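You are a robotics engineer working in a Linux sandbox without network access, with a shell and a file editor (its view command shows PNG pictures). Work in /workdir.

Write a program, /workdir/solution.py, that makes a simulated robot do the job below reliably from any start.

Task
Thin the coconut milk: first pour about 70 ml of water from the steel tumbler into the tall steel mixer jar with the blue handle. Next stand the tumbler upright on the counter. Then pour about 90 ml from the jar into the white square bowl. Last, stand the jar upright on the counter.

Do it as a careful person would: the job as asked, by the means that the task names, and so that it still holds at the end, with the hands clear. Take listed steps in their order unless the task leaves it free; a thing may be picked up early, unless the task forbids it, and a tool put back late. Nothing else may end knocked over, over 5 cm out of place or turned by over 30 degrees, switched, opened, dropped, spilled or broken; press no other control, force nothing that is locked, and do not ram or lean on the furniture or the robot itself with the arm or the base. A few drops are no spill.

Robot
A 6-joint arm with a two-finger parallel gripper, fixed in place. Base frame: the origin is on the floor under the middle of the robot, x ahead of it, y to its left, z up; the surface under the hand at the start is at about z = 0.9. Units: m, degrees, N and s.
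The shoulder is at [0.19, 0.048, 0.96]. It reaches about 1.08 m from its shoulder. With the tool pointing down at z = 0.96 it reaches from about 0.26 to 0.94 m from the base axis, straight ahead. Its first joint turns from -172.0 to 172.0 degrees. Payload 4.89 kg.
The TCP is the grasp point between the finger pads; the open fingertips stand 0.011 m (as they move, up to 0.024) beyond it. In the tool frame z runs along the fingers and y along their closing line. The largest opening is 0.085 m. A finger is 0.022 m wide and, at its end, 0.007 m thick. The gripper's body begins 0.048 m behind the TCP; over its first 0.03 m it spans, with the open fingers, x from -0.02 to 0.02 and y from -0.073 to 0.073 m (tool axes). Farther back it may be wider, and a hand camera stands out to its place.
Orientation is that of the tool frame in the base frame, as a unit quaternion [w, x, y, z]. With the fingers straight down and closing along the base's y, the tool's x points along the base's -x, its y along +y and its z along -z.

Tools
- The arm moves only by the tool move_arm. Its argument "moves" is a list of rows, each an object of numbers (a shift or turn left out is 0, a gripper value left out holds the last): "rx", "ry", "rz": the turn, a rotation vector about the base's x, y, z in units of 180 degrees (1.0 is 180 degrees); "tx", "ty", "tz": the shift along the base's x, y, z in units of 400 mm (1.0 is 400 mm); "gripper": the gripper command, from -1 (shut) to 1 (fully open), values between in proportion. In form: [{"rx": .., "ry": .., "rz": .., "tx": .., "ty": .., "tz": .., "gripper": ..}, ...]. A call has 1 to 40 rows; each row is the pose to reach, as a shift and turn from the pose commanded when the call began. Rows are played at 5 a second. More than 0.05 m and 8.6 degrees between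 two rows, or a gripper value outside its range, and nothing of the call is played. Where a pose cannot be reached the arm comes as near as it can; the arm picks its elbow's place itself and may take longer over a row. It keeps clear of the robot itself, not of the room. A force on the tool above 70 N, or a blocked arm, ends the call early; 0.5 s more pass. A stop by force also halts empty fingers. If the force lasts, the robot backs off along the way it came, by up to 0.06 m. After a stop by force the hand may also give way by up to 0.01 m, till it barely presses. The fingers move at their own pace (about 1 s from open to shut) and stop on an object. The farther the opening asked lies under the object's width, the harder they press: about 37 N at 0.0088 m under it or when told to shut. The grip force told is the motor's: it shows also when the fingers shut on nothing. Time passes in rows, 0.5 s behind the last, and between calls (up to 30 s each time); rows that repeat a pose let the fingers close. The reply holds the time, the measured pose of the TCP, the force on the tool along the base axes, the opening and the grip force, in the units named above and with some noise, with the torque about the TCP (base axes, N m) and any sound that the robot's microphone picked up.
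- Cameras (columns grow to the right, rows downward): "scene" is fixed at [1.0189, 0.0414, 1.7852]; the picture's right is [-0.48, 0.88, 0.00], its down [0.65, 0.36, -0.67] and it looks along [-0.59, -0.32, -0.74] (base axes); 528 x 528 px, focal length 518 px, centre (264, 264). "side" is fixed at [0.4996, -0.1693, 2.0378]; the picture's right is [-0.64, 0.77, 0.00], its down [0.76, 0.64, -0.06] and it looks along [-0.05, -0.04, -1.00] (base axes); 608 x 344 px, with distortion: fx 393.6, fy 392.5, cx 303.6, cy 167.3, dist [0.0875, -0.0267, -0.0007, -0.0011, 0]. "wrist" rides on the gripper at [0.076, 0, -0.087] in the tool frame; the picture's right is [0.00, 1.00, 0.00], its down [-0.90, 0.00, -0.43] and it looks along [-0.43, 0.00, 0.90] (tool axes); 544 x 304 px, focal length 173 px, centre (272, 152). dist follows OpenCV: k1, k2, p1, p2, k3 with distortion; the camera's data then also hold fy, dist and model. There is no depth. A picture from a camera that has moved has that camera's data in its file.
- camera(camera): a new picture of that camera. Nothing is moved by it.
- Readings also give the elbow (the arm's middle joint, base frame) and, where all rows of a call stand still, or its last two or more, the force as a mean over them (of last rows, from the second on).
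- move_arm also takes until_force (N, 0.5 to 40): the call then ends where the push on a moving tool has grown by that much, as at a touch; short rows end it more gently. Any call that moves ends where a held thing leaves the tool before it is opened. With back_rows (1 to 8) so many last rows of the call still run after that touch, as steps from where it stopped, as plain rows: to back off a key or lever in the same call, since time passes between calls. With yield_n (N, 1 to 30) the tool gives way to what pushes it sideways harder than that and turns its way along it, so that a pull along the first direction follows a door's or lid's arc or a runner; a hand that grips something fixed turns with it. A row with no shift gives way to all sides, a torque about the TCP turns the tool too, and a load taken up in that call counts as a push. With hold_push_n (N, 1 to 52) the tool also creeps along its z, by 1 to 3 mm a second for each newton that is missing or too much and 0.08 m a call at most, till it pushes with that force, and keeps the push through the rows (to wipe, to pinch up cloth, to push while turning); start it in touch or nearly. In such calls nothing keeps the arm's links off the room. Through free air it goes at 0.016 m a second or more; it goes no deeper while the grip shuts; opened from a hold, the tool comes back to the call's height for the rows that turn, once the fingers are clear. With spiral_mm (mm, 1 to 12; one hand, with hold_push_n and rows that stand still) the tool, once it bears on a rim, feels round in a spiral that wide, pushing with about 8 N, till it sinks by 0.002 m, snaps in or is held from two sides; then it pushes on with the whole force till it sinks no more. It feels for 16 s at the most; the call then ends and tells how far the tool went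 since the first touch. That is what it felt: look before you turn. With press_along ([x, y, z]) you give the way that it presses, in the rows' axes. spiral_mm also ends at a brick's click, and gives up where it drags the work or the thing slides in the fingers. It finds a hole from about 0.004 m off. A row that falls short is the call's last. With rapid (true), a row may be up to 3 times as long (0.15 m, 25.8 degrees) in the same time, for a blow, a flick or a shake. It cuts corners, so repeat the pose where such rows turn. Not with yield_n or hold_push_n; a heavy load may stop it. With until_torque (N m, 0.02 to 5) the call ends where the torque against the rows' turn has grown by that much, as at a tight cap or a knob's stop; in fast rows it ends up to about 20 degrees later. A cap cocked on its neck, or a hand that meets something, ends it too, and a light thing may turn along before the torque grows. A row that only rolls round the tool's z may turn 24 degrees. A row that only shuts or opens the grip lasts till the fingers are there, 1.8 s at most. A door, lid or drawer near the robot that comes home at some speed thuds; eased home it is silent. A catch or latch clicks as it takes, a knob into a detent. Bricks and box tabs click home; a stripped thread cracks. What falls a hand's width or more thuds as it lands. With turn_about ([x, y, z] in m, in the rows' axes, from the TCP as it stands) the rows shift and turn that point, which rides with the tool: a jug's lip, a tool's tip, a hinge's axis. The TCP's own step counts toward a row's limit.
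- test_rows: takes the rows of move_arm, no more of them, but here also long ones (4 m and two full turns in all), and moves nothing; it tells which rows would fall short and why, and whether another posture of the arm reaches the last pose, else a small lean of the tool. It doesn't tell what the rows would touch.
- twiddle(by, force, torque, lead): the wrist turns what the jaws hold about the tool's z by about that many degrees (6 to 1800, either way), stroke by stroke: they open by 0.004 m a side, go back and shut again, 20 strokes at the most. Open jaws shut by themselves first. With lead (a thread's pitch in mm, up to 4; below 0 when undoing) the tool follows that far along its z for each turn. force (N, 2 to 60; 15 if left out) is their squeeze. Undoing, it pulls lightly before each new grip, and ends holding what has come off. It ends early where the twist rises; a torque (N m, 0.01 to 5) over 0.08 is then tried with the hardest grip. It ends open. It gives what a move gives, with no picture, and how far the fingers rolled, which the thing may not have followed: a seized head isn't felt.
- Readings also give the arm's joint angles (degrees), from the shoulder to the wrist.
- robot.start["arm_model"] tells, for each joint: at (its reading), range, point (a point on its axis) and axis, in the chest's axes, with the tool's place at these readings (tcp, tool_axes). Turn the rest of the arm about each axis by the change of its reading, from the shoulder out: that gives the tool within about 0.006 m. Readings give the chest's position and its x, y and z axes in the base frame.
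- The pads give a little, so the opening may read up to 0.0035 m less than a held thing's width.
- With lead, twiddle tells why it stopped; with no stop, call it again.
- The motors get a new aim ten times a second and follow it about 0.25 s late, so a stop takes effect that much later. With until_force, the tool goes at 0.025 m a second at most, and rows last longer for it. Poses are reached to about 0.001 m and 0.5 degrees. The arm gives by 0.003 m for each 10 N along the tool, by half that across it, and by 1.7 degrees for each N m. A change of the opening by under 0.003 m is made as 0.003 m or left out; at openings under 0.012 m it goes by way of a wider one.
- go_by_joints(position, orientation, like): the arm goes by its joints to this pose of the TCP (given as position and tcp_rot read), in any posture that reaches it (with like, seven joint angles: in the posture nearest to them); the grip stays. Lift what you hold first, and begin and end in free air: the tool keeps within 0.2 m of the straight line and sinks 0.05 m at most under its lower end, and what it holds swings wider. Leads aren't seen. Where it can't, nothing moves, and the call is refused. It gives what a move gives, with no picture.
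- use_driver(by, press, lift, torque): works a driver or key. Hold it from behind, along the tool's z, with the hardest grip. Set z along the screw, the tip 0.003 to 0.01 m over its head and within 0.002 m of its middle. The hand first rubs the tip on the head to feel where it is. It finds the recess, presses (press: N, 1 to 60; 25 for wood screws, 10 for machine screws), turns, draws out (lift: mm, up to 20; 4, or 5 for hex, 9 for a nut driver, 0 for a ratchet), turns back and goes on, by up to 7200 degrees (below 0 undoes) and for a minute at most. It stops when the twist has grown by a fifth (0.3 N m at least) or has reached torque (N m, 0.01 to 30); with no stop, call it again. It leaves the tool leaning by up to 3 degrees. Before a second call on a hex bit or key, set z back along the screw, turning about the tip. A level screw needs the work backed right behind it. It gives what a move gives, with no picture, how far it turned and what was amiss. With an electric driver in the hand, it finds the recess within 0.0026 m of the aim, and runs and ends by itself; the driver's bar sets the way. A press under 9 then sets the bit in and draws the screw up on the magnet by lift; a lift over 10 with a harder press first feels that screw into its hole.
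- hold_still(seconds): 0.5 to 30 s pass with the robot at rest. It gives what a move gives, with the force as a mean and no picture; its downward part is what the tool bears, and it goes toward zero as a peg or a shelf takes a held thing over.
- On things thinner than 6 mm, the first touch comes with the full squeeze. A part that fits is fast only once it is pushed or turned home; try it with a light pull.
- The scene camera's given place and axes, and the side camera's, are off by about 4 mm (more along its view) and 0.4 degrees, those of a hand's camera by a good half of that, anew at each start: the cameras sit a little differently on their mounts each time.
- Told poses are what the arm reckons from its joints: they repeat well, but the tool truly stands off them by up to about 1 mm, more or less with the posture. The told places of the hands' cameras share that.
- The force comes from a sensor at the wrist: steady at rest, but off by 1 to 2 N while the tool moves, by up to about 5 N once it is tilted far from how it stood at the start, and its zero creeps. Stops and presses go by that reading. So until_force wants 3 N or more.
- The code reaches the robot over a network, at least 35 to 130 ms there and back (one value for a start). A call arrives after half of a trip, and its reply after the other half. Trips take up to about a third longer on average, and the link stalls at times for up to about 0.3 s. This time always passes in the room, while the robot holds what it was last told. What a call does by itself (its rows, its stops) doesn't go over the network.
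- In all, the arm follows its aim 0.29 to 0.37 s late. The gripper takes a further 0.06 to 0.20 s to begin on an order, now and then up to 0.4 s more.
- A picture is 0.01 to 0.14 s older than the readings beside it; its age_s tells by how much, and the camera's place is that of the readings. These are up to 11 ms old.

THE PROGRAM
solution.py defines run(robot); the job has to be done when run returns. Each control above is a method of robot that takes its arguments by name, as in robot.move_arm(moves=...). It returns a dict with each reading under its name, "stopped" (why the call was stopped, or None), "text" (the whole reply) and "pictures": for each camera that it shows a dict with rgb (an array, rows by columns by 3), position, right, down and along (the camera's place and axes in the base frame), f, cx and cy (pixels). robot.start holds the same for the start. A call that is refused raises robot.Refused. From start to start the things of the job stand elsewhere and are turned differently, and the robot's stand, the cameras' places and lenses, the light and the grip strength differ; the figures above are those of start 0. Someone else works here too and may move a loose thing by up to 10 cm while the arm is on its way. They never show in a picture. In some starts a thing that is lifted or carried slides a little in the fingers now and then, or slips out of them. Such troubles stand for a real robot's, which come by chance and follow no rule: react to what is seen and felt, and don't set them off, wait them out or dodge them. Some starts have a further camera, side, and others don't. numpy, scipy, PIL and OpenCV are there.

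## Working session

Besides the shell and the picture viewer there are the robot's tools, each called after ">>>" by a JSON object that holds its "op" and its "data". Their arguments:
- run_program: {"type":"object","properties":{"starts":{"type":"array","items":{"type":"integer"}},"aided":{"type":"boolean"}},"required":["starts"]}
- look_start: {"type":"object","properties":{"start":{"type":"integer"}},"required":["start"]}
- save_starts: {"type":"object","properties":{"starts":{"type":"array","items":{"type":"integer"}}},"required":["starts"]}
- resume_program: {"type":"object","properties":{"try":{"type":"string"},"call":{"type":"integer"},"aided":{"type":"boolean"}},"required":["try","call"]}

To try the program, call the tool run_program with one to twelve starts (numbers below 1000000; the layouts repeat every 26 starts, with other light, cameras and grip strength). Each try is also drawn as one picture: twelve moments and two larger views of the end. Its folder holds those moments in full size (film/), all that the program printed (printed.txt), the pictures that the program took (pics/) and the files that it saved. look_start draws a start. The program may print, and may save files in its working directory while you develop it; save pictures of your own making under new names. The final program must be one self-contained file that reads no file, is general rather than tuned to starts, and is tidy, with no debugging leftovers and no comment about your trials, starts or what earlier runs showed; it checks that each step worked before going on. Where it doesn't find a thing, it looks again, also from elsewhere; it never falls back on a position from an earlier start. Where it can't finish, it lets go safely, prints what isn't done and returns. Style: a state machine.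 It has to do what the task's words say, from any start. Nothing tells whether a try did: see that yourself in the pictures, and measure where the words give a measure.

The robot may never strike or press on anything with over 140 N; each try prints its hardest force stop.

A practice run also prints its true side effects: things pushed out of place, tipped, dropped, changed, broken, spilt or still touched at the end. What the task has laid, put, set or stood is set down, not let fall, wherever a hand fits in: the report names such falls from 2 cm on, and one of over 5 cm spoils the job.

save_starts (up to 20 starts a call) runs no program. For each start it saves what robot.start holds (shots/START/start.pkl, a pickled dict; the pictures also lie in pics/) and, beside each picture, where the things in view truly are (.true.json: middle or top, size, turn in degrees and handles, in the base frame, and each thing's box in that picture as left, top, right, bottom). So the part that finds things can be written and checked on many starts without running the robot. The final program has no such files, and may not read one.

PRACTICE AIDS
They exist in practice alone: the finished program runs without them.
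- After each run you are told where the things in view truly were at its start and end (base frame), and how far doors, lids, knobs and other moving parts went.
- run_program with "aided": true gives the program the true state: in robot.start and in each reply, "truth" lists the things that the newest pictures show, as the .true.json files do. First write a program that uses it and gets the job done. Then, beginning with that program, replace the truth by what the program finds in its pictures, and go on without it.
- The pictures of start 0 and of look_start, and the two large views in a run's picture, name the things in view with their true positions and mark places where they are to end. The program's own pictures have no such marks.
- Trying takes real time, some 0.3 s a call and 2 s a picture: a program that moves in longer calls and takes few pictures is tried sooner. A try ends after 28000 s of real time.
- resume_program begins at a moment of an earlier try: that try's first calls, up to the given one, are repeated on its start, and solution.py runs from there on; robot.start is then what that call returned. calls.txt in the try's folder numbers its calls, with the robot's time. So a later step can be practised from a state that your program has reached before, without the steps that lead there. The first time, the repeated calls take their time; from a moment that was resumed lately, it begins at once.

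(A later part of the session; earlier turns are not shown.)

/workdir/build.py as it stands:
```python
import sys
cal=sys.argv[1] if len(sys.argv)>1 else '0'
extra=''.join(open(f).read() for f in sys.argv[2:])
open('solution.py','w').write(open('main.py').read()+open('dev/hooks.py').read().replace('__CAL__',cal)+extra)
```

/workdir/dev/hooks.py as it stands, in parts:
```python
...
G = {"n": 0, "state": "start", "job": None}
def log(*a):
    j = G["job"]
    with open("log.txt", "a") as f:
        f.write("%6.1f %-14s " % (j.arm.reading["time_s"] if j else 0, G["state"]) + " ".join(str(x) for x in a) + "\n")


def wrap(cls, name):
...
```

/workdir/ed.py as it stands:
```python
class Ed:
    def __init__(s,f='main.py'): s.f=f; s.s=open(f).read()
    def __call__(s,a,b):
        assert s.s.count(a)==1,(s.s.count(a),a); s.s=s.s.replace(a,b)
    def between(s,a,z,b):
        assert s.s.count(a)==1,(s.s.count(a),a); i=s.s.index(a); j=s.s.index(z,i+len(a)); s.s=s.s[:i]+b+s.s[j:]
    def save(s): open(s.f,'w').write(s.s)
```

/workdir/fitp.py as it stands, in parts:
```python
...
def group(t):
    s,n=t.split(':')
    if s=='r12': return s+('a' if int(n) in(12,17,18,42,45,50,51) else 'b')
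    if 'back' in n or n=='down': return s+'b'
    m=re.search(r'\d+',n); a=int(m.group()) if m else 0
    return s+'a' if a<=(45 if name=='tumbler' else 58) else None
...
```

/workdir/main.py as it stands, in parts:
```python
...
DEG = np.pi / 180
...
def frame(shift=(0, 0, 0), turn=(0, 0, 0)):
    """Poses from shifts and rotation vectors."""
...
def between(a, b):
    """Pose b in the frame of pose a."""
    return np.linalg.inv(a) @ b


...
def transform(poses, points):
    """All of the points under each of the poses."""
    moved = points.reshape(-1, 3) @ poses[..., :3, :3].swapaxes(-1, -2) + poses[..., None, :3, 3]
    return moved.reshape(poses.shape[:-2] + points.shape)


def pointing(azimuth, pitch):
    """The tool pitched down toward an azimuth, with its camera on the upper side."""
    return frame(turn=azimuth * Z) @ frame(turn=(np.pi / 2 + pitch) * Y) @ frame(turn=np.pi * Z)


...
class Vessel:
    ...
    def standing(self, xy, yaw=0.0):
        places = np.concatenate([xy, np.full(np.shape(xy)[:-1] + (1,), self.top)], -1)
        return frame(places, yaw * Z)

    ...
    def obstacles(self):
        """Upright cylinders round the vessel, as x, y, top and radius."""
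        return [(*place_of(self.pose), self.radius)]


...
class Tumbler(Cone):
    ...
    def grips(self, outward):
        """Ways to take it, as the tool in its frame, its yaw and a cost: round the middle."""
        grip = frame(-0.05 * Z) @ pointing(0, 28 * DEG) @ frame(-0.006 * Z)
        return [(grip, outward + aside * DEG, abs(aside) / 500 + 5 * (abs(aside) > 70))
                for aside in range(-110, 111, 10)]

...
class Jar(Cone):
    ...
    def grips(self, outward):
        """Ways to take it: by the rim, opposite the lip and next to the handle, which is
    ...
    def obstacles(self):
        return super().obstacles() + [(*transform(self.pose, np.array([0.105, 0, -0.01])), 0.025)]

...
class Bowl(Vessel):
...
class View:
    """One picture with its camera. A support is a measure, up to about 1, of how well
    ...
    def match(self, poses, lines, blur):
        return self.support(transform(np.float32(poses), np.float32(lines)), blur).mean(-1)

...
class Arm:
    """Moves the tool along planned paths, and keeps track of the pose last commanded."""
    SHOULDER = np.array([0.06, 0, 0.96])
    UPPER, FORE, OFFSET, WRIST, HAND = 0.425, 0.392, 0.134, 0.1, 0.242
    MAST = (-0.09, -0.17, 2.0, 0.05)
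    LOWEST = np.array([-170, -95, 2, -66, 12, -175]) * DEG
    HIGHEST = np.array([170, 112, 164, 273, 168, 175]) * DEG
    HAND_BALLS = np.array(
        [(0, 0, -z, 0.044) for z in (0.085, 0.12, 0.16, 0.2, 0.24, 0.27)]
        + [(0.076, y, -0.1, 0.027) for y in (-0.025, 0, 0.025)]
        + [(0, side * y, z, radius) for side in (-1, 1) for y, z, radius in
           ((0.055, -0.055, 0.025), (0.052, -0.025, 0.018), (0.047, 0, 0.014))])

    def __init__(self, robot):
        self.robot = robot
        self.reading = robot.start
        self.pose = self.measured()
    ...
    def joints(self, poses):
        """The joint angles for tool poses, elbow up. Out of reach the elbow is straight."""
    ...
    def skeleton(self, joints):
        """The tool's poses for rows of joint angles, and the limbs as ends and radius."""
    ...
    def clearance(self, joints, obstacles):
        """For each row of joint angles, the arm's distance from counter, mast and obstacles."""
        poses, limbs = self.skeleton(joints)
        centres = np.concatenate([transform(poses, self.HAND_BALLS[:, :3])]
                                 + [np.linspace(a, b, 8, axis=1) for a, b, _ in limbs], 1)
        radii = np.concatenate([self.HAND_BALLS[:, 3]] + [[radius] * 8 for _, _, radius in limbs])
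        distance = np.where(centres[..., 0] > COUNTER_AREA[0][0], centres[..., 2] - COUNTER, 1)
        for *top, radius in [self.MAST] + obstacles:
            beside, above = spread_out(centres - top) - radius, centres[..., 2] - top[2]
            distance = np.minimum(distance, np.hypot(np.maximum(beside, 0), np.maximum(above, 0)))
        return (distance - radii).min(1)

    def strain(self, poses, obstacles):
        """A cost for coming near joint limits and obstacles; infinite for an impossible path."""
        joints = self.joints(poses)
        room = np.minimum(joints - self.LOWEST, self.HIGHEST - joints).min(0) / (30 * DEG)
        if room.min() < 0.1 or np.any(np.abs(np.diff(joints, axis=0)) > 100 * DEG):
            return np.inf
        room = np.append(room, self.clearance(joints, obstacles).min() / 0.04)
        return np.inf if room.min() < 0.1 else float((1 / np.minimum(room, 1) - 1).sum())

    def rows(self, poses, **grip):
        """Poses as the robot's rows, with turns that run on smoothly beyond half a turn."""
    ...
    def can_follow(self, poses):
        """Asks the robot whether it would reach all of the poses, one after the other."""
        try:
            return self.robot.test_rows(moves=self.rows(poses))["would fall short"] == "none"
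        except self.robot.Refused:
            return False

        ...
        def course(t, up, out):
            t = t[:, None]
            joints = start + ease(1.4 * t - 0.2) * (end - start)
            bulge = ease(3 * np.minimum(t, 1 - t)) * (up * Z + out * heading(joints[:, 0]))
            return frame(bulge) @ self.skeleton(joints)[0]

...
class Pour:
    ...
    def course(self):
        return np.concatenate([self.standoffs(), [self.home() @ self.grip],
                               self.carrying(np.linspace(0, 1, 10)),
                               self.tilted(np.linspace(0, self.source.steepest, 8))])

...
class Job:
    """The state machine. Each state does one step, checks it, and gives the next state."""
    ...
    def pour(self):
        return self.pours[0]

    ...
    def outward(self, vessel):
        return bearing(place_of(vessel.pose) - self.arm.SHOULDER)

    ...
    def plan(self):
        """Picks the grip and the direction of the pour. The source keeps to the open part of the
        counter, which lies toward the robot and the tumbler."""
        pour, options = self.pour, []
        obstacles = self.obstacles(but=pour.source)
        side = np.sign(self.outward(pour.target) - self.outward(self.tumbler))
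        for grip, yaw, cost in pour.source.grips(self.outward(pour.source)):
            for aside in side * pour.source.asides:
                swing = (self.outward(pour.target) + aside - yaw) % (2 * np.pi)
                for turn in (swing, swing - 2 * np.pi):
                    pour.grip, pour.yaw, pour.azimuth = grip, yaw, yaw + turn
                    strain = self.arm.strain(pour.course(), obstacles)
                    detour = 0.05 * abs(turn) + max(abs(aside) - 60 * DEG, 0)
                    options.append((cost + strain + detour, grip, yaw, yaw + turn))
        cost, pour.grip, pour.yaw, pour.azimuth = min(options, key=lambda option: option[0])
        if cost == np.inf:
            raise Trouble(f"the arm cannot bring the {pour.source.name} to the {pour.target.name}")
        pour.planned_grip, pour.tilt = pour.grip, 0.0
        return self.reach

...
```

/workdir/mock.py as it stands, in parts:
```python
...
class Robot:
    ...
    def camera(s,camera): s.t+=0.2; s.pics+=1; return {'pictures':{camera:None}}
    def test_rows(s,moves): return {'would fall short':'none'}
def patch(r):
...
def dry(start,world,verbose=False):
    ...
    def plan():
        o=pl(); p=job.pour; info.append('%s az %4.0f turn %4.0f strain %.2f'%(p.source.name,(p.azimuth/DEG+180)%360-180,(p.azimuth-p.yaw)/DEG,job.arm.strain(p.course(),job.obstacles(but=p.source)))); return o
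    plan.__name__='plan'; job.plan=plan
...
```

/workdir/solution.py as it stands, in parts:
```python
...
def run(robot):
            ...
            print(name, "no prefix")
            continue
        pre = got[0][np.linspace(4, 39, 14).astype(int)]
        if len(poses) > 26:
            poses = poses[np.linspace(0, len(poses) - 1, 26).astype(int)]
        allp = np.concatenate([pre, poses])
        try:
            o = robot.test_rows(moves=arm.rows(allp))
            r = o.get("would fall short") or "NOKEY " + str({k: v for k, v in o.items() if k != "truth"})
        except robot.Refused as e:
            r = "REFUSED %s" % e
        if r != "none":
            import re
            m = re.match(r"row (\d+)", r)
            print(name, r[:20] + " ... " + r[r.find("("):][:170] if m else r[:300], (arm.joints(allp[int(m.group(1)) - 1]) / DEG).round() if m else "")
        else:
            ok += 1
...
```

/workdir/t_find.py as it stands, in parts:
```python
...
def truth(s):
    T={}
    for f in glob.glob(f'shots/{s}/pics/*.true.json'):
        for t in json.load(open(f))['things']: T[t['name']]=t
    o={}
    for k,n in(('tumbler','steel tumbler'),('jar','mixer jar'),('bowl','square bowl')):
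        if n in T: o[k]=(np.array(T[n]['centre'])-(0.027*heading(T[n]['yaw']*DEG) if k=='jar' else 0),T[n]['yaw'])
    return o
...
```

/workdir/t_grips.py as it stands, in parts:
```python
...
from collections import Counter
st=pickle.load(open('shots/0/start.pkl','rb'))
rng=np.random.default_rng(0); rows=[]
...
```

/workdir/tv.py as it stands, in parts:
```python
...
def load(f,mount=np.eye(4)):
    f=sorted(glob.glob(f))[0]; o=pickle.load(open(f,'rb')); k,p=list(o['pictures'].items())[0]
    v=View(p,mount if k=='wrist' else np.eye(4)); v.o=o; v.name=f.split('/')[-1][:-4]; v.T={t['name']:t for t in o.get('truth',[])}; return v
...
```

```bash
cd /workdir && cat > _a.py <<'E'
import pickle
from main import *
np.set_printoptions(precision=3,suppress=True,linewidth=200)
class R: start=pickle.load(open('shots/12/start.pkl','rb'))
arm=Arm(R)
def dist(q):
    poses,limbs=arm.skeleton(q); c=transform(poses,arm.HAND_BALLS[:,:3]); out=[]
    for a,b,r in limbs[:4]:
        pts=np.linspace(a,b,30,axis=1)
        d=np.linalg.norm(c[:,:,None]-pts[:,None],axis=-1).min(2)-r-arm.HAND_BALLS[:,3]
        out.append(d)
    return np.array(out).transpose(1,0,2)
q=np.array([[-40,36,70,119,149,-103],[-49,25,95,149,148,-123],[-43,41,70,142,146,-127],[-47,26,85,122,149,-100]])*DEG
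for d in dist(q): print(d[2:])
paths=pickle.load(open('paths.pkl','rb'))
txt=open('runs/025_start12/printed.txt').read()
good=[p for n,p in paths if n.startswith('course') and n+' NOKEY' in txt]
Q=arm.joints(np.concatenate(good))/DEG
print(len(good),Q.min(0),Q.max(0)); k=Q[:,4]>140; print(Q[k][np.argsort(-Q[k,4])][::4][:40].round())
E
python3 _a.py
```

```text
[[0.035 0.028 0.032 0.048 0.072 0.094 0.067 0.043 0.02  0.113 0.131 0.145 0.028 0.059 0.086]
 [0.037 0.026 0.017 0.01  0.008 0.012 0.069 0.045 0.022 0.115 0.133 0.147 0.03  0.061 0.088]]
[[0.036 0.029 0.033 0.048 0.072 0.093 0.089 0.067 0.047 0.117 0.135 0.149 0.025 0.057 0.085]
 [0.038 0.027 0.017 0.01  0.008 0.012 0.091 0.069 0.049 0.119 0.137 0.151 0.027 0.059 0.087]]
[[0.039 0.031 0.034 0.049 0.072 0.093 0.094 0.073 0.053 0.12  0.138 0.152 0.028 0.061 0.088]
 [0.041 0.029 0.018 0.011 0.008 0.012 0.096 0.075 0.055 0.122 0.14  0.154 0.03  0.063 0.09 ]]
[[0.035 0.028 0.032 0.048 0.072 0.094 0.063 0.04  0.016 0.112 0.13  0.145 0.029 0.06  0.087]
 [0.037 0.026 0.017 0.01  0.008 0.012 0.065 0.042 0.018 0.114 0.132 0.147 0.031 0.062 0.089]]
301 [-132.419  -57.694   11.269    9.406   28.    -162.799] [  7.042  67.562 147.21  215.739 155.683 169.232]
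[[ -12.   55.   33.   84.  156.    8.]
 [  -9.   51.   36.   65.  153.   24.]
 [  -6.   50.   37.   65.  153.   24.]
 [  -4.   50.   38.   66.  153.   24.]
 [  -9.   55.   28.   58.  153.   31.]
 [ -13.   53.   31.   60.  153.   31.]
 [ -13.   53.   31.   60.  153.   31.]
 [  -6.   48.   39.   49.  149.   41.]
 [  -6.   48.   39.   49.  149.   41.]
 [  -6.   48.   39.   49.  149.   41.]
 [  -6.   48.   39.   49.  149.   41.]
 [  -6.   48.   39.   49.  149.   41.]
 [  -5.   48.   37.   48.  149.   41.]
 [ -10.   49.   36.   48.  149.   41.]
 [ -10.   49.   36.   48.  149.   41.]
 [ -10.   49.   36.   48.  149.   41.]
 [  -8.   50.   34.   47.  149.   41.]
 [ -14.   52.   31.   46.  149.   41.]
 [ -14.   52.   31.   46.  149.   41.]
 [  -2.   56.   23.   42.  149.   41.]
 [ -15.   47.   38.   74.  145.   20.]
 [ -15.   47.   38.   74.  145.   20.]
 [ -12.   49.   36.   72.  145.   20.]
 [  -7.   46.   41.   76.  145.   13.]
 [  -8.   47.   40.   75.  145.   13.]
 [ -12.   47.   39.   75.  145.   13.]
 [  -2.  -24.  125.  137.  145. -131.]
 [ -12.   46.   40.   39.  143.   53.]
 [ -12.   46.   40.   39.  143.   53.]
 [ -12.   46.   40.   39.  143.   53.]
 [ -12.   46.   40.   39.  143.   53.]
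 [ -12.   46.   40.   39.  143.   53.]
 [ -12.   46.   40.   39.  143.   53.]
 [ -12.   46.   40.   39.  143.   53.]
 [ -12.   46.   40.   39.  143.   53.]
 [ -12.   46.   40.   39.  143.   53.]
 [  -6.   47.   38.   38.  143.   53.]
 [  -3.   51.   30.   34.  143.   53.]
 [ -12.   54.   25.   32.  143.   53.]
 [  -9.   41.   46.   64.  142.   29.]]
```

```bash
cd /workdir && cp /tmp/r.py dev/probe_paths.py && cat > /tmp/r.py <<'E'


def run(robot):
    import re
    j = G["job"] = Job(robot)
    arm = j.arm
    q0 = arm.joints(arm.pose)
    for ramp in (np.linspace(120, 168, 25), np.linspace(60, 12, 25)):
        print("     ", " ".join("%4d" % q6 for q6 in range(-170, 171, 20)))
        for q4 in (-30, 0, 30, 60, 90, 120, 150, 180, 210, 240):
            line = []
            for q6 in range(-170, 171, 20):
                q = np.array([[0, 20, 60, q4, q5, q6] for q5 in ramp]) * DEG
                Q = np.concatenate([np.linspace(q0, q[0], 16)[1:], q])
                r = robot.test_rows(moves=arm.rows(arm.skeleton(Q)[0])).get("would fall short")
                if r:
                    k = int(re.match(r"row (\d+)", r).group(1)) - 1
                    line.append("%3.0f%s" % (Q[k, 4] / DEG, "p" if k < 15 else " " if "body" in r else "?"))
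                else:
                    line.append("  - ")
            print("%4d " % q4, " ".join(line))
E
python3 build.py 0 /tmp/r.py
```

```text
(no output)
```

>>> {"op": "run_program", "data": {"starts": [12], "aided": true}}

```text
start 12: the program ran to its end; ended at 31 s after 360 calls; force stops 0; side effects: none; picture: runs/026_start12/film.png
truly, at the start (base frame, m): steel tumbler middle [0.348, -0.563, 0.953], turned 17.0 degrees; mixer jar middle [0.463, -0.264, 1.008], turned 99.0 degrees; black granite counter top [0.8, -0.35, 0.9], turned -90.0 degrees; square bowl middle [0.741, -0.133, 0.932], turned -79.0 degrees
truly, at the end (base frame, m): steel tumbler middle [0.348, -0.563, 0.953], turned 17.0 degrees; mixer jar middle [0.463, -0.264, 1.008], turned 99.0 degrees; black granite counter top [0.8, -0.35, 0.9], turned -90.0 degrees; square bowl middle [0.741, -0.133, 0.932], turned -79.0 degrees
      -170 -150 -130 -110  -90  -70  -50  -30  -10   10   30   50   70   90  110  130  150  170
 -30  112p 112p 112p 112p 114p 114p 116p 118p 116p 116p 114p 112p 112p 112p 112p 112p 114p 118p
   0    -  128  120p 120p 120p 122  132  166    -    -  128  120p 120p 120p 122  132  166    - 
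  30    -  160  150  150  150  158    -    -    -    -  160  150  150  150  160    -    -    - 
  60    -  154  152  152  158  166    -    -    -    -  154  152  152  158  166    -    -    - 
  90    -  152  150  150  154  164    -    -    -    -  152  150  150  154  164    -    -    - 
 120    -  150  148  148  152  162    -    -    -    -  150  148  148  152  162    -    -    - 
 150    -  154  148  148  152  160    -    -    -    -  154  148  148  152  160    -    -    - 
 180    -    -  148  148  152  162    -    -    -    -  168  148  148  154  162    -    -    - 
 210  164  158  152  152  156  164    -    -    -  164  158  152  152  156  164    -    -    - 
 240  150  150  150  152  158  166    -  168  156  150  150  150  152  158  166    -  168  156 
      -170 -150 -130 -110  -90  -70  -50  -30  -10   10   30   50   70   90  110  130  150  170
 -30    -    -    -    -    -    -    -    -    -    -    -    -    -    -    -    -    -    - 
   0    -    -    -    -    -    -    -    -    -    -    -    -    -    -    -    -    -    - 
  30    -    -    -    -    -    -    -    -    -    -    -    -    -    -    -    -    -    - 
  60    -    -    -    -    -    -    -    -    -    -    -    -    -    -    -    -    -    - 
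  90    -    -    -    -    -    -    -    -    -    -    -    -    -    -    -    -    -    - 
 120    -    -    -    -    -    -    -    -    -    -    -    -    -    -    -    -    -    - 
 150    -    -    -    -    -    -    -    -    -    -    -    -    -    -    -    -    -    - 
 180    -    -    -    -    -    -    -    -    -    -    -    -    -    -    -    -    -    - 
 210    -    -    -    -    -    -    -    -    -    -    -    -    -    -    -    -    -    - 
 240    -    -    -    -    -    -    -    -    -    -    -    -    -    -    -    -    -    -
```

```bash
cd /workdir && cat runs/026_start12/printed.txt
```

```text
      -170 -150 -130 -110  -90  -70  -50  -30  -10   10   30   50   70   90  110  130  150  170
 -30  112p 112p 112p 112p 114p 114p 116p 118p 116p 116p 114p 112p 112p 112p 112p 112p 114p 118p
   0    -  128  120p 120p 120p 122  132  166    -    -  128  120p 120p 120p 122  132  166    - 
  30    -  160  150  150  150  158    -    -    -    -  160  150  150  150  160    -    -    - 
  60    -  154  152  152  158  166    -    -    -    -  154  152  152  158  166    -    -    - 
  90    -  152  150  150  154  164    -    -    -    -  152  150  150  154  164    -    -    - 
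 120    -  150  148  148  152  162    -    -    -    -  150  148  148  152  162    -    -    - 
 150    -  154  148  148  152  160    -    -    -    -  154  148  148  152  160    -    -    - 
 180    -    -  148  148  152  162    -    -    -    -  168  148  148  154  162    -    -    - 
 210  164  158  152  152  156  164    -    -    -  164  158  152  152  156  164    -    -    - 
 240  150  150  150  152  158  166    -  168  156  150  150  150  152  158  166    -  168  156 
      -170 -150 -130 -110  -90  -70  -50  -30  -10   10   30   50   70   90  110  130  150  170
 -30    -    -    -    -    -    -    -    -    -    -    -    -    -    -    -    -    -    - 
   0    -    -    -    -    -    -    -    -    -    -    -    -    -    -    -    -    -    - 
  30    -    -    -    -    -    -    -    -    -    -    -    -    -    -    -    -    -    - 
  60    -    -    -    -    -    -    -    -    -    -    -    -    -    -    -    -    -    - 
  90    -    -    -    -    -    -    -    -    -    -    -    -    -    -    -    -    -    - 
 120    -    -    -    -    -    -    -    -    -    -    -    -    -    -    -    -    -    - 
 150    -    -    -    -    -    -    -    -    -    -    -    -    -    -    -    -    -    - 
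 180    -    -    -    -    -    -    -    -    -    -    -    -    -    -    -    -    -    - 
 210    -    -    -    -    -    -    -    -    -    -    -    -    -    -    -    -    -    - 
 240    -    -    -    -    -    -    -    -    -    -    -    -    -    -    -    -    -    - 
```

```bash
cd /workdir && cat > _b.py <<'E'
exec(open('_a.py').read().split("q=np.array")[0])
L=open('runs/026_start12/printed.txt').read().split('\n')[1:11]
for l in L:
    t=l.split(); q4=int(t[0]); out=[]
    for q6,x in zip(range(-170,171,20),t[1:]):
        q5=168 if x=='-' else int(x.strip('p'))
        d=dist(np.array([[0,20,60,q4,q5,q6]])*DEG)[0]
        out.append('%3.0f%s'%(1e3*d[2,9:].min(),'-' if x=='-' else ' '))
    print('%4d'%q4,' '.join(out))
E
python3 _b.py
```

```text
 -30 -61  -50  -31  -12  -24  -37  -48  -46  -57  -66  -55  -31  -12  -18  -31  -44  -57  -51 
   0  35-  -0  -16  -21  -14   -6   -7    6   23-  35-  -0  -16  -21  -14   -6   -7    6   23-
  30  35-  20   18   14   15   17   21-  38-  51-  35-  20   18   14   15   15   21-  38-  51-
  60  35-  24   19   20   17   16   27-  44-  51-  35-  24   19   20   17   16   27-  44-  51-
  90  35-  26   22   23   25   19   27-  44-  51-  35-  26   22   23   25   19   27-  44-  51-
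 120  35-  28   25   27   28   23   27-  44-  51-  35-  28   25   27   28   23   27-  44-  51-
 150  35-  24   25   27   28   26   27-  44-  51-  35-  24   25   27   28   26   27-  44-  51-
 180  34-  19-  25   27   28   23   27-  44-  50-  34-  19   25   27   25   23   27-  44-  50-
 210  24   20   19   20   21   19   27-  44-  31-  24   20   19   20   21   19   27-  44-  31-
 240  27   22   20   20   17   15   19-   7   23   27   22   20   20   17   15   19-   7   23 
```

```bash
cd /workdir && cat > _a.py <<'E'
from ed import Ed
rep=Ed('main.py')
rep('''        """For each row of joint angles, the arm's distance from counter, mast and obstacles."""''',
    '''        """For each row of joint angles, the arm's distance from its surroundings and itself."""''')
rep('''        return (distance - radii).min(1)
''','''        knuckles = transform(poses, self.KNUCKLES)[:, :, None]
        forearm = np.linspace(*limbs[2][:2], 12, axis=1)[:, None]
        folded = 2 * (np.linalg.norm(knuckles - forearm, axis=-1).min((1, 2)) - 0.103)
        return np.minimum((distance - radii).min(1), folded)
''')
rep('''    HAND_BALLS = np.array(
''','''    KNUCKLES = np.array([(0, -0.055, -0.055), (0, 0.055, -0.055)])
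    HAND_BALLS = np.array(
''')
rep('''self.robot.test_rows(moves=self.rows(poses))["would fall short"] == "none"''','''"would fall short" not in self.robot.test_rows(moves=self.rows(poses))''')
rep.save()
rep=Ed('mock.py'); rep("{'would fall short':'none'}","{}"); rep.save()
rep=Ed('dev/probe_paths.py'); rep('''or "NOKEY " + str({k: v for k, v in o.items() if k != "truth"})''','or "none"'); rep.save()
E
python3 _a.py; python3 mock.py $(seq 0 15); grep -rh "would fall short" runs/0*/printed.txt | grep -i none | cut -c1-300 | head;  time python3 t_travel.py 1 160
```

```text
0 t 146 calls 48 pics 39 cpu 0.8 ['tumbler az  -20 turn   12 strain 1.52', 'jar az   69 turn  109 strain 2.56'] []
1 t 144 calls 48 pics 39 cpu 0.7 ['tumbler az  -20 turn    5 strain 0.41', 'jar az   70 turn   42 strain 2.54'] []
2 t 151 calls 48 pics 39 cpu 0.7 ['tumbler az   24 turn   18 strain 1.07', 'jar az   69 turn  121 strain 2.56'] []
3 t 150 calls 48 pics 39 cpu 0.7 ['tumbler az  -18 turn    6 strain 0.37', 'jar az   70 turn  100 strain 2.54'] []
4 t 148 calls 48 pics 39 cpu 0.7 ['tumbler az   47 turn   29 strain 0.87', 'jar az   74 turn   81 strain 2.55'] []
5 t 153 calls 48 pics 39 cpu 0.7 ['tumbler az  -53 turn   59 strain 2.48', 'jar az   73 turn   98 strain 2.57'] []
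6 t 151 calls 48 pics 39 cpu 0.8 ['tumbler az   -8 turn   12 strain 0.46', 'jar az   74 turn  156 strain 2.53'] []
7 t 141 calls 48 pics 39 cpu 0.7 ['tumbler az   17 turn   -9 strain 0.91', 'jar az   69 turn  -66 strain 2.56'] []
8 t 145 calls 48 pics 39 cpu 0.7 ['tumbler az   28 turn   11 strain 0.93', 'jar az   74 turn   84 strain 2.55'] []
9 t 147 calls 48 pics 39 cpu 0.7 ['tumbler az  -28 turn   24 strain 3.59', 'jar az   69 turn  110 strain 2.56'] []
10 t 145 calls 48 pics 39 cpu 0.6 ['tumbler az  -15 turn    8 strain 0.57', 'jar az   67 turn  -27 strain 2.52'] []
11 t 138 calls 48 pics 39 cpu 0.8 ['tumbler az   21 turn   -1 strain 0.79', 'jar az   73 turn   27 strain 2.57'] []
12 t 147 calls 48 pics 39 cpu 0.8 ['tumbler az  -26 turn   27 strain 3.24', 'jar az   69 turn  105 strain 2.56'] []
13 t 149 calls 48 pics 39 cpu 0.6 ['tumbler az  -14 turn    1 strain 0.33', 'jar az   66 turn  -43 strain 2.54'] []
14 t 152 calls 48 pics 37 cpu 0.7 ['tumbler az  -60 turn   52 strain 3.52', 'jar az   73 turn  107 strain 2.57'] []
15 t 157 calls 50 pics 39 cpu 0.6 ['tumbler az  -28 turn   -0 strain 2.01', 'jar az   74 turn  185 strain 2.75'] []
{'stopped': None, 'text': 'would fall short: row 1 (row 1: joint 3 at its end (1 is at the shoulder); short by 0.398 m and 0.0 degrees; no clear posture reaches the last pose from here)', 'would fall short': 'row 1 (row 1: joint 3 at its end (1 is at the shoulder); short by 0.398 m and 0.0 degrees; 
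TEST {'stopped': None, 'text': "would fall short: row 5, 6 (row 5: the arm would meet the robot's body; short by 0.004 m and 0.0 degrees; another posture of the arm reaches the last pose)", 'would fall short': "row 5, 6 (row 5: the arm would meet the robot's body; short by 0.004 m and 0.0 degrees; a
26 the arm cannot bring the jar to the bowl {'tumbler': array([ 0.56, -0.67]), 'jar': array([ 0.6 , -0.38]), 'bowl': array([ 0.88, -0.28])} -41.0
54 tumbler standoff -> look bowl 1 via
118 the arm cannot bring the jar to the bowl {'tumbler': array([ 0.58, -0.62]), 'jar': array([ 0.61, -0.44]), 'bowl': array([ 0.91, -0.08])} 53.0
138 the arm cannot bring the jar to the bowl {'tumbler': array([ 0.56, -0.67]), 'jar': array([ 0.6 , -0.38]), 'bowl': array([ 0.92, -0.17])} -41.0
{'n': 4800, 'via': 1, 'fail': 0, 'noplan': 3, 'plans': 320}
real	2m38.355s
user	2m38.349s
sys	0m0.160s
```

```bash
cd /workdir && cat > _a.py <<'E'
from ed import Ed
rep=Ed('main.py')
rep('''        folded = 2 * (np.linalg.norm(knuckles - forearm, axis=-1).min((1, 2)) - 0.103)
        return np.minimum((distance - radii).min(1), folded)
''','''        folded = np.linalg.norm(knuckles - forearm, axis=-1).min((1, 2)) < 0.106
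        return np.where(folded, -0.01, (distance - radii).min(1))
''')
rep('''        """For each row of joint angles, the arm's distance from its surroundings and itself."""''',
    '''        """For each row of joint angles, the arm's distance from counter, mast and obstacles.
        It is below zero where the hand folds onto the forearm."""''')
rep.save()
E
python3 _a.py; python3 mock.py $(seq 0 15);  time python3 t_travel.py 1 160; python3 build.py 0 dev/probe_paths.py
```

```text
0 t 146 calls 48 pics 39 cpu 0.7 ['tumbler az  -20 turn   12 strain 1.52', 'jar az   69 turn  109 strain 1.43'] []
1 t 144 calls 48 pics 39 cpu 0.7 ['tumbler az  -20 turn    5 strain 0.41', 'jar az   70 turn   42 strain 1.43'] []
2 t 152 calls 48 pics 39 cpu 0.7 ['tumbler az   24 turn   18 strain 1.07', 'jar az   69 turn  121 strain 1.43'] []
3 t 141 calls 47 pics 39 cpu 0.6 ['tumbler az  -18 turn    6 strain 0.37', 'jar az   70 turn  100 strain 1.43'] []
4 t 148 calls 48 pics 39 cpu 0.7 ['tumbler az   47 turn   29 strain 0.87', 'jar az   74 turn   81 strain 1.43'] []
5 t 153 calls 48 pics 39 cpu 0.7 ['tumbler az  -53 turn   59 strain 2.48', 'jar az   73 turn   98 strain 1.43'] []
6 t 151 calls 48 pics 39 cpu 0.7 ['tumbler az   -8 turn   12 strain 0.46', 'jar az   74 turn  156 strain 1.43'] []
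7 t 141 calls 48 pics 39 cpu 0.7 ['tumbler az   17 turn   -9 strain 0.91', 'jar az   69 turn  -66 strain 1.43'] []
8 t 145 calls 48 pics 39 cpu 0.7 ['tumbler az   28 turn   11 strain 0.93', 'jar az   74 turn   84 strain 1.43'] []
9 t 147 calls 48 pics 39 cpu 0.7 ['tumbler az  -28 turn   24 strain 3.59', 'jar az   69 turn  110 strain 1.43'] []
10 t 145 calls 48 pics 39 cpu 0.6 ['tumbler az  -15 turn    8 strain 0.57', 'jar az   67 turn  -27 strain 1.44'] []
11 t 138 calls 48 pics 39 cpu 0.6 ['tumbler az   21 turn   -1 strain 0.79', 'jar az   73 turn   27 strain 1.43'] []
12 t 147 calls 48 pics 39 cpu 0.7 ['tumbler az  -26 turn   27 strain 3.24', 'jar az   69 turn  105 strain 1.43'] []
13 t 148 calls 48 pics 39 cpu 0.7 ['tumbler az  -14 turn    1 strain 0.33', 'jar az   66 turn  -43 strain 1.43'] []
14 t 152 calls 48 pics 37 cpu 0.7 ['tumbler az  -60 turn   52 strain 3.52', 'jar az   73 turn  107 strain 1.43'] []
15 t 157 calls 50 pics 39 cpu 0.6 ['tumbler az  -28 turn   -0 strain 2.01', 'jar az   74 turn  185 strain 1.64'] []
26 the arm cannot bring the jar to the bowl {'tumbler': array([ 0.56, -0.67]), 'jar': array([ 0.6 , -0.38]), 'bowl': array([ 0.88, -0.28])} -41.0
54 tumbler standoff -> look bowl 1 via
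118 the arm cannot bring the jar to the bowl {'tumbler': array([ 0.58, -0.62]), 'jar': array([ 0.61, -0.44]), 'bowl': array([ 0.91, -0.08])} 53.0
138 the arm cannot bring the jar to the bowl {'tumbler': array([ 0.56, -0.67]), 'jar': array([ 0.6 , -0.38]), 'bowl': array([ 0.92, -0.17])} -41.0
{'n': 4800, 'via': 1, 'fail': 0, 'noplan': 3, 'plans': 320}
real	2m50.788s
user	2m50.757s
sys	0m0.180s
```

>>> {"op": "run_program", "data": {"starts": [12], "aided": true}}

```text
start 12: the program ran to its end; ended at 50 s after 567 calls; force stops 0; side effects: none; picture: runs/027_start12/film.png
truly, at the start (base frame, m): steel tumbler middle [0.348, -0.563, 0.953], turned 17.0 degrees; mixer jar middle [0.463, -0.264, 1.008], turned 99.0 degrees; black granite counter top [0.8, -0.35, 0.9], turned -90.0 degrees; square bowl middle [0.741, -0.133, 0.932], turned -79.0 degrees
truly, at the end (base frame, m): steel tumbler middle [0.348, -0.563, 0.953], turned 17.0 degrees; mixer jar middle [0.463, -0.264, 1.008], turned 99.0 degrees; black granite counter top [0.8, -0.35, 0.9], turned -90.0 degrees; square bowl middle [0.741, -0.133, 0.932], turned -79.0 degrees
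ok 567 202.4109489917755
```

```bash
cd /workdir && cat > _a.py <<'E'
from ed import Ed
rep=Ed('main.py')
rep.between('''        knuckles = transform(poses''','''        if room.min() < 0.1 or''','''        return (distance - radii).min(1)

    def strain(self, poses, obstacles, opening=1.0):
        """A cost for coming near joint limits and obstacles; infinite for an impossible path.
        Wide open fingers meet the forearm before the wrist is at its limit."""
        joints = self.joints(poses)
        highest = self.HIGHEST - opening * np.array([0, 0, 0, 0, 22, 0]) * DEG
        room = np.minimum(joints - self.LOWEST, highest - joints).min(0) / (30 * DEG)
''')
rep('''    KNUCKLES = np.array([(0, -0.055, -0.055), (0, 0.055, -0.055)])
''','')
rep('''obstacles.
        It is below zero where the hand folds onto the forearm."""''','obstacles."""')
rep('self.arm.strain(pour.course(), obstacles)','self.arm.strain(pour.course(), obstacles, pour.source.opening)')
rep.save()
rep=Ed('mock.py'); rep("job.obstacles(but=p.source))","job.obstacles(but=p.source),p.source.opening)"); rep.save()
E
python3 _a.py; python3 mock.py $(seq 0 15);  time python3 t_travel.py 2 160; python3 build.py 0 dev/probe_paths.py
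```

```text
0 t 143 calls 48 pics 39 cpu 1.0 ['tumbler az  -20 turn   12 strain 1.52', 'jar az   49 turn   89 strain 0.18'] []
1 t 143 calls 48 pics 39 cpu 0.9 ['tumbler az  -20 turn    5 strain 0.41', 'jar az   60 turn   32 strain 0.56'] []
2 t 150 calls 48 pics 39 cpu 0.7 ['tumbler az   24 turn   18 strain 1.07', 'jar az   49 turn  101 strain 0.18'] []
3 t 148 calls 48 pics 39 cpu 1.0 ['tumbler az  -18 turn    6 strain 0.37', 'jar az   60 turn   90 strain 0.56'] []
4 t 147 calls 48 pics 39 cpu 1.0 ['tumbler az   47 turn   29 strain 0.87', 'jar az   64 turn   71 strain 0.56'] []
5 t 152 calls 48 pics 39 cpu 0.7 ['tumbler az   17 turn   69 strain 4.06', 'jar az   43 turn   68 strain 0.07'] []
6 t 151 calls 48 pics 39 cpu 0.7 ['tumbler az   -8 turn   12 strain 0.46', 'jar az   74 turn  156 strain 1.53'] []
7 t 143 calls 48 pics 39 cpu 0.7 ['tumbler az   17 turn   -9 strain 0.91', 'jar az   49 turn  -86 strain 0.18'] []
8 t 145 calls 48 pics 39 cpu 0.6 ['tumbler az   28 turn   11 strain 0.93', 'jar az   64 turn   74 strain 0.56'] []
9 t 144 calls 48 pics 39 cpu 0.7 ['tumbler az  -28 turn   24 strain 3.59', 'jar az   49 turn   90 strain 0.18'] []
10 t 146 calls 48 pics 39 cpu 0.7 ['tumbler az  -15 turn    8 strain 0.57', 'jar az   57 turn  -37 strain 1.04'] []
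11 t 136 calls 48 pics 39 cpu 1.1 ['tumbler az   21 turn   -1 strain 0.79', 'jar az   43 turn   -3 strain 0.07'] []
12 t 145 calls 48 pics 39 cpu 1.2 ['tumbler az  -26 turn   27 strain 3.24', 'jar az   49 turn   85 strain 0.18'] []
13 t 150 calls 48 pics 39 cpu 0.9 ['tumbler az  -14 turn    1 strain 0.33', 'jar az   56 turn  -53 strain 0.92'] []
14 t 148 calls 48 pics 37 cpu 1.1 ['tumbler az  -10 turn   42 strain 4.23', 'jar az   43 turn   77 strain 0.07'] []
15 t 157 calls 50 pics 39 cpu 0.7 ['tumbler az  -28 turn   -0 strain 2.01', 'jar az   64 turn  175 strain 0.63'] []
29 the arm cannot bring the tumbler to the jar {'tumbler': array([ 0.68, -0.85]), 'jar': array([ 0.56, -0.47]), 'bowl': array([ 0.79, -0.18])} -1.0
82 the arm cannot bring the tumbler to the jar {'tumbler': array([ 0.56, -0.68]), 'jar': array([ 0.4 , -0.11]), 'bowl': array([ 0.74, -0.13])} 173.0
101 the arm cannot bring the tumbler to the jar {'tumbler': array([ 0.42, -0.71]), 'jar': array([ 0.38, -0.08]), 'bowl': array([ 0.74, -0.08])} -160.0
117 the arm cannot bring the tumbler to the jar {'tumbler': array([ 0.42, -0.71]), 'jar': array([ 0.37, -0.08]), 'bowl': array([ 0.74, -0.08])} -160.0
127 look bowl 1 -> tumbler standoff via
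127 look tumbler 1 -> spot -55 there is no clear way for the arm
127 tumbler standoff -> look bowl 1 via
151 spot 35 -> tumbler standoff via
{'n': 4800, 'via': 3, 'fail': 1, 'noplan': 4, 'plans': 320}
real	3m23.583s
user	3m23.429s
sys	0m0.196s
```

>>> {"op": "run_program", "data": {"starts": [12], "aided": true}}

```text
start 12: the program ran to its end; ended at 50 s after 566 calls; force stops 0; side effects: none; picture: runs/028_start12/film.png
truly, at the start (base frame, m): steel tumbler middle [0.348, -0.563, 0.953], turned 17.0 degrees; mixer jar middle [0.463, -0.264, 1.008], turned 99.0 degrees; black granite counter top [0.8, -0.35, 0.9], turned -90.0 degrees; square bowl middle [0.741, -0.133, 0.932], turned -79.0 degrees
truly, at the end (base frame, m): steel tumbler middle [0.348, -0.563, 0.953], turned 17.0 degrees; mixer jar middle [0.463, -0.264, 1.008], turned 99.0 degrees; black granite counter top [0.8, -0.35, 0.9], turned -90.0 degrees; square bowl middle [0.741, -0.133, 0.932], turned -79.0 degrees
ok 566 178.18423128128052
```

```bash
cd /workdir && cat > _a.py <<'E'
from t_find import truth
import numpy as np
for s in range(16):
    T=truth(s); B=T['bowl'][0][:2]
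    print(s,B.round(3),(T['tumbler'][0][:2]-B).round(3),(T['jar'][0][:2]-B).round(3),T['jar'][1])
E
python3 _a.py
```

```text
0 [ 0.741 -0.133] [-0.254 -0.423] [-0.284 -0.101] -175.0
1 [ 0.791 -0.133] [-0.221 -0.577] [-0.263 -0.255] -107.0
2 [ 0.741 -0.133] [-0.182 -0.55 ] [-0.293 -0.057] 173.0
3 [ 0.791 -0.133] [-0.231 -0.557] [-0.251 -0.243] 105.0
4 [ 0.791 -0.083] [-0.244 -0.539] [-0.31  -0.013] -142.0
5 [ 0.741 -0.083] [-0.318 -0.623] [-0.29  -0.011] -160.0
6 [ 0.841 -0.083] [-0.26  -0.542] [-0.23  -0.353] 53.0
7 [ 0.741 -0.133] [-0.157 -0.38 ] [-0.318 -0.209] 0.0
8 [ 0.791 -0.083] [-0.252 -0.549] [-0.288 -0.099] 125.0
9 [ 0.741 -0.133] [-0.359 -0.469] [-0.221 -0.225] 94.0
10 [ 0.841 -0.183] [-0.285 -0.49 ] [-0.236 -0.2  ] -41.0
11 [ 0.741 -0.083] [-0.164 -0.495] [-0.275 -0.145] -89.0
12 [ 0.741 -0.133] [-0.393 -0.43 ] [-0.274 -0.158] 99.0
13 [ 0.791 -0.183] [-0.174 -0.611] [-0.236 -0.288] -1.0
14 [ 0.741 -0.083] [-0.341 -0.543] [-0.287 -0.06 ] 101.0
15 [ 0.791 -0.083] [-0.326 -0.567] [-0.342 -0.354] 114.0
```

```bash
cd /workdir && cat > t_plan.py <<'E'
from mock import *
rng=np.random.default_rng(int(sys.argv[1])); N=int(sys.argv[2]); m=float(sys.argv[3])
st=pickle.load(open('shots/0/start.pkl','rb')); bad=[]; S=[]
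for i in range(N):
    while True:
        B=np.array([rng.choice([.741,.791,.841]),rng.choice([-.083,-.133,-.183])])
        T=B+rng.uniform((-0.40-m,-0.63-m),(-0.15+m,-0.38+m)); J=B+rng.uniform((-0.345-m,-0.36-m),(-0.22+m,-0.01+m))
        if np.linalg.norm(T-J)>0.19 and np.linalg.norm(J-B)>0.25: break
    yaw=rng.uniform(-180,180)
    world=dict(tumbler=Tumbler().standing(T,0.),jar=Jar().standing(J,yaw*DEG),bowl=Bowl().standing(B,-79*DEG))
    r=Robot(st,world); patch(r); r.job=j=M.Job(r)
    for v in j.vessels: v.pose=world[v.name]
    for p in list(j.pours):
        j.pours=[p]
        try: j.plan(); S.append(j.arm.strain(p.course(),j.obstacles(but=p.source),p.source.opening))
        except Trouble as e: bad.append((T,J,B,yaw)); print(i,p.source.name,T.round(2),J.round(2),B,round(yaw))
print(len(bad),np.percentile(S,[50,90,97,100]).round(1)); pickle.dump(bad,open('bad%s.pkl'%sys.argv[1],'wb'))
E
(python3 t_plan.py 0 300 0 > /tmp/p0.txt &) ; python3 t_plan.py 1 300 0.04; sleep 5; echo; cat /tmp/p0.txt
```

```text
25 tumbler [ 0.5  -0.78] [ 0.59 -0.58] [ 0.791 -0.183] -71
98 tumbler [ 0.73 -0.49] [ 0.47 -0.4 ] [ 0.841 -0.133] 79
106 tumbler [ 0.6  -0.85] [ 0.36 -0.44] [ 0.741 -0.183] 155
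117 tumbler [ 0.68 -0.75] [ 0.46 -0.25] [ 0.841 -0.183] -94
152 tumbler [ 0.42 -0.73] [ 0.58 -0.57] [ 0.841 -0.183] 162
257 tumbler [ 0.57 -0.58] [ 0.4  -0.47] [ 0.741 -0.133] -59
265 tumbler [ 0.3  -0.72] [ 0.38 -0.3 ] [ 0.741 -0.083] 99
280 tumbler [ 0.55 -0.71] [ 0.37 -0.53] [ 0.741 -0.183] -86
287 tumbler [ 0.48 -0.76] [ 0.36 -0.11] [ 0.741 -0.133] -169
299 tumbler [ 0.57 -0.65] [ 0.46 -0.46] [ 0.841 -0.133] -82
10 [0.8 2.5 4.1 8.4]

0 [0.8 2.  3.1 6.7]
```

```bash
cd /workdir && cat > _a.py <<'E'
from mock import *
st=pickle.load(open('shots/0/start.pkl','rb'))
M.Tumbler.asides=np.arange(-120,121,10)*DEG
for T,J,B,yaw in pickle.load(open('bad1.pkl','rb')):
    world=dict(tumbler=Tumbler().standing(T,0.),jar=Jar().standing(J,yaw*DEG),bowl=Bowl().standing(B,-79*DEG))
    r=Robot(st,world); patch(r); r.job=job=M.Job(r)
    for v in job.vessels: v.pose=world[v.name]
    pour=job.pour; arm=job.arm
    obstacles=job.obstacles(but=pour.source); res=[]
    side=np.sign(job.outward(pour.target)-job.outward(job.tumbler))
    for grip,yw,cost in pour.source.grips(job.outward(pour.source)):
        for aside in side*pour.source.asides:
            swing=(job.outward(pour.target)+aside-yw+np.pi)%(2*np.pi)-np.pi
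            pour.grip,pour.yaw,pour.azimuth=grip,yw,yw+swing
            q=arm.joints(pour.course())
            room=np.minimum(q-arm.LOWEST,arm.HIGHEST-np.array([0,0,0,0,22,0])*DEG-q)/(30*DEG)
            room=np.c_[room,arm.clearance(q,[])/0.04,arm.clearance(q,obstacles)/0.04]
            k=np.unravel_index(room.argmin(),room.shape)
            res.append((round(float(room.min()),2),round((yw-job.outward(pour.source))/DEG),round(aside/DEG),tuple(map(int,k))))
    print(T.round(2),J.round(2),round(yaw),sorted(res)[::-1][:3])
E
python3 _a.py
```

```text
[ 0.5  -0.78] [ 0.59 -0.58] -71 [(-0.07, 110, 120, (0, 2)), (-0.07, 110, 110, (0, 2)), (-0.07, 110, 100, (0, 2))]
[ 0.73 -0.49] [ 0.47 -0.4 ] 79 [(-0.07, 80, 120, (3, 2)), (-0.07, 80, 110, (3, 2)), (-0.07, 80, 100, (3, 2))]
[ 0.6  -0.85] [ 0.36 -0.44] 155 [(-0.29, 10, 120, (2, 7)), (-0.29, 10, 110, (2, 7)), (-0.29, 10, 100, (2, 7))]
[ 0.68 -0.75] [ 0.46 -0.25] -94 [(-0.17, 0, 120, (2, 7)), (-0.17, 0, 110, (2, 7)), (-0.17, 0, 100, (2, 7))]
[ 0.42 -0.73] [ 0.58 -0.57] 162 [(-0.07, 110, 120, (0, 2)), (-0.07, 110, 110, (0, 2)), (-0.07, 110, 100, (0, 2))]
[ 0.57 -0.58] [ 0.4  -0.47] -59 [(-0.07, -100, 120, (2, 4)), (-0.07, -100, 110, (2, 4)), (-0.07, -100, 100, (2, 4))]
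[ 0.3  -0.72] [ 0.38 -0.3 ] 99 [(0.06, 0, 120, (2, 5)), (0.06, 0, 110, (2, 5)), (0.06, 0, 100, (2, 5))]
[ 0.55 -0.71] [ 0.37 -0.53] -86 [(-0.07, 80, 120, (0, 2)), (-0.07, 80, 110, (0, 2)), (-0.07, 80, 100, (0, 2))]
[ 0.48 -0.76] [ 0.36 -0.11] -169 [(-0.88, 10, 120, (2, 7)), (-0.88, 10, 110, (2, 7)), (-0.88, 10, 100, (2, 7))]
[ 0.57 -0.65] [ 0.46 -0.46] -82 [(-0.01, 70, 100, (2, 7)), (-0.01, 70, 90, (2, 7)), (-0.01, 70, 80, (2, 7))]
```

```bash
cd /workdir && cp _a.py t_why2.py && sed -i '/M.Tumbler.asides/d' t_why2.py && cat > _a.py <<'E'
from ed import Ed
rep=Ed('main.py')
rep.between('''        """Ways to take it, as the tool in its frame''','''    def lip_course''','''        """Ways to take it, as the tool in its frame, its yaw and a cost: round the middle, or
        higher up and steeper where the arm is short of room."""
        ways = []
        for depth, pitch, cost in ((0.05, 28, 0), (0.033, 45, 6)):
            grip = frame(-depth * Z) @ pointing(0, pitch * DEG) @ frame(-0.006 * Z)
            ways += [(grip, outward + aside * DEG, cost + abs(aside) / 500 + 8 * (abs(aside) > 70))
                     for aside in range(-110, 111, 10)]
        return ways

''')
rep.save()
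E
python3 _a.py; python3 t_why2.py
```

```text
[ 0.5  -0.78] [ 0.59 -0.58] -71 [(-0.07, 110, 120, (0, 2)), (-0.07, 110, 120, (0, 2)), (-0.07, 110, 110, (0, 2))]
[ 0.73 -0.49] [ 0.47 -0.4 ] 79 [(0.01, -70, -30, (2, 7)), (0.01, -70, -40, (2, 7)), (0.01, -70, -50, (2, 7))]
[ 0.6  -0.85] [ 0.36 -0.44] 155 [(-0.29, 10, 120, (2, 7)), (-0.29, 10, 110, (2, 7)), (-0.29, 10, 100, (2, 7))]
[ 0.68 -0.75] [ 0.46 -0.25] -94 [(0.06, 0, 120, (2, 5)), (0.06, 0, 110, (2, 5)), (0.06, 0, 100, (2, 5))]
[ 0.42 -0.73] [ 0.58 -0.57] 162 [(-0.07, 110, 120, (0, 2)), (-0.07, 110, 120, (0, 2)), (-0.07, 110, 110, (0, 2))]
[ 0.57 -0.58] [ 0.4  -0.47] -59 [(0.16, -90, -30, (3, 2)), (0.16, -90, -40, (3, 2)), (0.16, -90, -50, (3, 2))]
[ 0.3  -0.72] [ 0.38 -0.3 ] 99 [(0.51, -60, -50, (0, 4)), (0.46, -60, -60, (12, 4)), (0.42, -50, -50, (1, 7))]
[ 0.55 -0.71] [ 0.37 -0.53] -86 [(-0.07, 90, 60, (0, 2)), (-0.07, 90, 50, (0, 2)), (-0.07, 90, 40, (0, 2))]
[ 0.48 -0.76] [ 0.36 -0.11] -169 [(-0.45, 0, 120, (2, 7)), (-0.45, 0, 110, (2, 7)), (-0.45, 0, 100, (2, 7))]
[ 0.57 -0.65] [ 0.46 -0.46] -82 [(0.04, 70, 100, (2, 7)), (0.04, 70, 90, (2, 7)), (0.04, 70, 80, (2, 7))]
```

```bash
cd /workdir && cat > _a.py <<'E'
from ed import Ed
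rep=Ed('main.py')
rep.between('''        """Ways to take it, as the tool in its frame''','''    def lip_course''','''        """Ways to take it, as the tool in its frame, its yaw and a cost: round the middle."""
        grip = frame(-0.05 * Z) @ pointing(0, 28 * DEG) @ frame(-0.006 * Z)
        return [(grip, outward + aside * DEG, abs(aside) / 500 + 5 * (abs(aside) > 70))
                for aside in range(-110, 111, 10)]

''')
rep.save()
E
python3 _a.py; cat > dev/faults.py <<'E'


def which(robot):
    img = np.asarray(robot.start["pictures"]["scene"]["rgb"], float)
    best = None
    for s in range(26, 42):
        o = np.asarray(pickle.load(open("/workdir/shots/%d/start.pkl" % s, "rb"))["pictures"]["scene"]["rgb"], float)
        if o.shape == img.shape and np.abs(o - img).mean() < 10:
            best = s
    return best


def run(robot):
    s = which(robot)
    j = G["job"] = Job(robot)
    fault = {29: ("reach", "tumbler", "tumbler", (0.05, 0.05)), 30: ("reach", "jar", "jar", (0.03, -0.06)),
             27: ("carry", "tumbler", "jar", (-0.03, 0.06)), 33: ("carry", "jar", "bowl", (-0.03, -0.04))}.get(s)
    print("start", s, "fault", fault)
    if fault:
        state, source, name, d = fault
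        done = []

        @wrap(Job, state)
        def _(orig, job):
            if job.pour.source.name == source and not done:
                done.append(1)
                v = getattr(job, name)
                v.pose = frame((*d, 0)) @ v.pose
                if v in job.eyes.sightings:
                    a, p = job.eyes.sightings[v]
                    job.eyes.sightings[v] = a, p + (*d, 0)
                log("FAULT")
                if s == 27:
                    job.eyes.first = {k: View(dict(p, rgb=0 * np.asarray(p["rgb"]))) for k, p in robot.start["pictures"].items()}
            return orig(job)
    j.run()
E
python3 build.py 0 dev/faults.py
```

```text
(no output)
```

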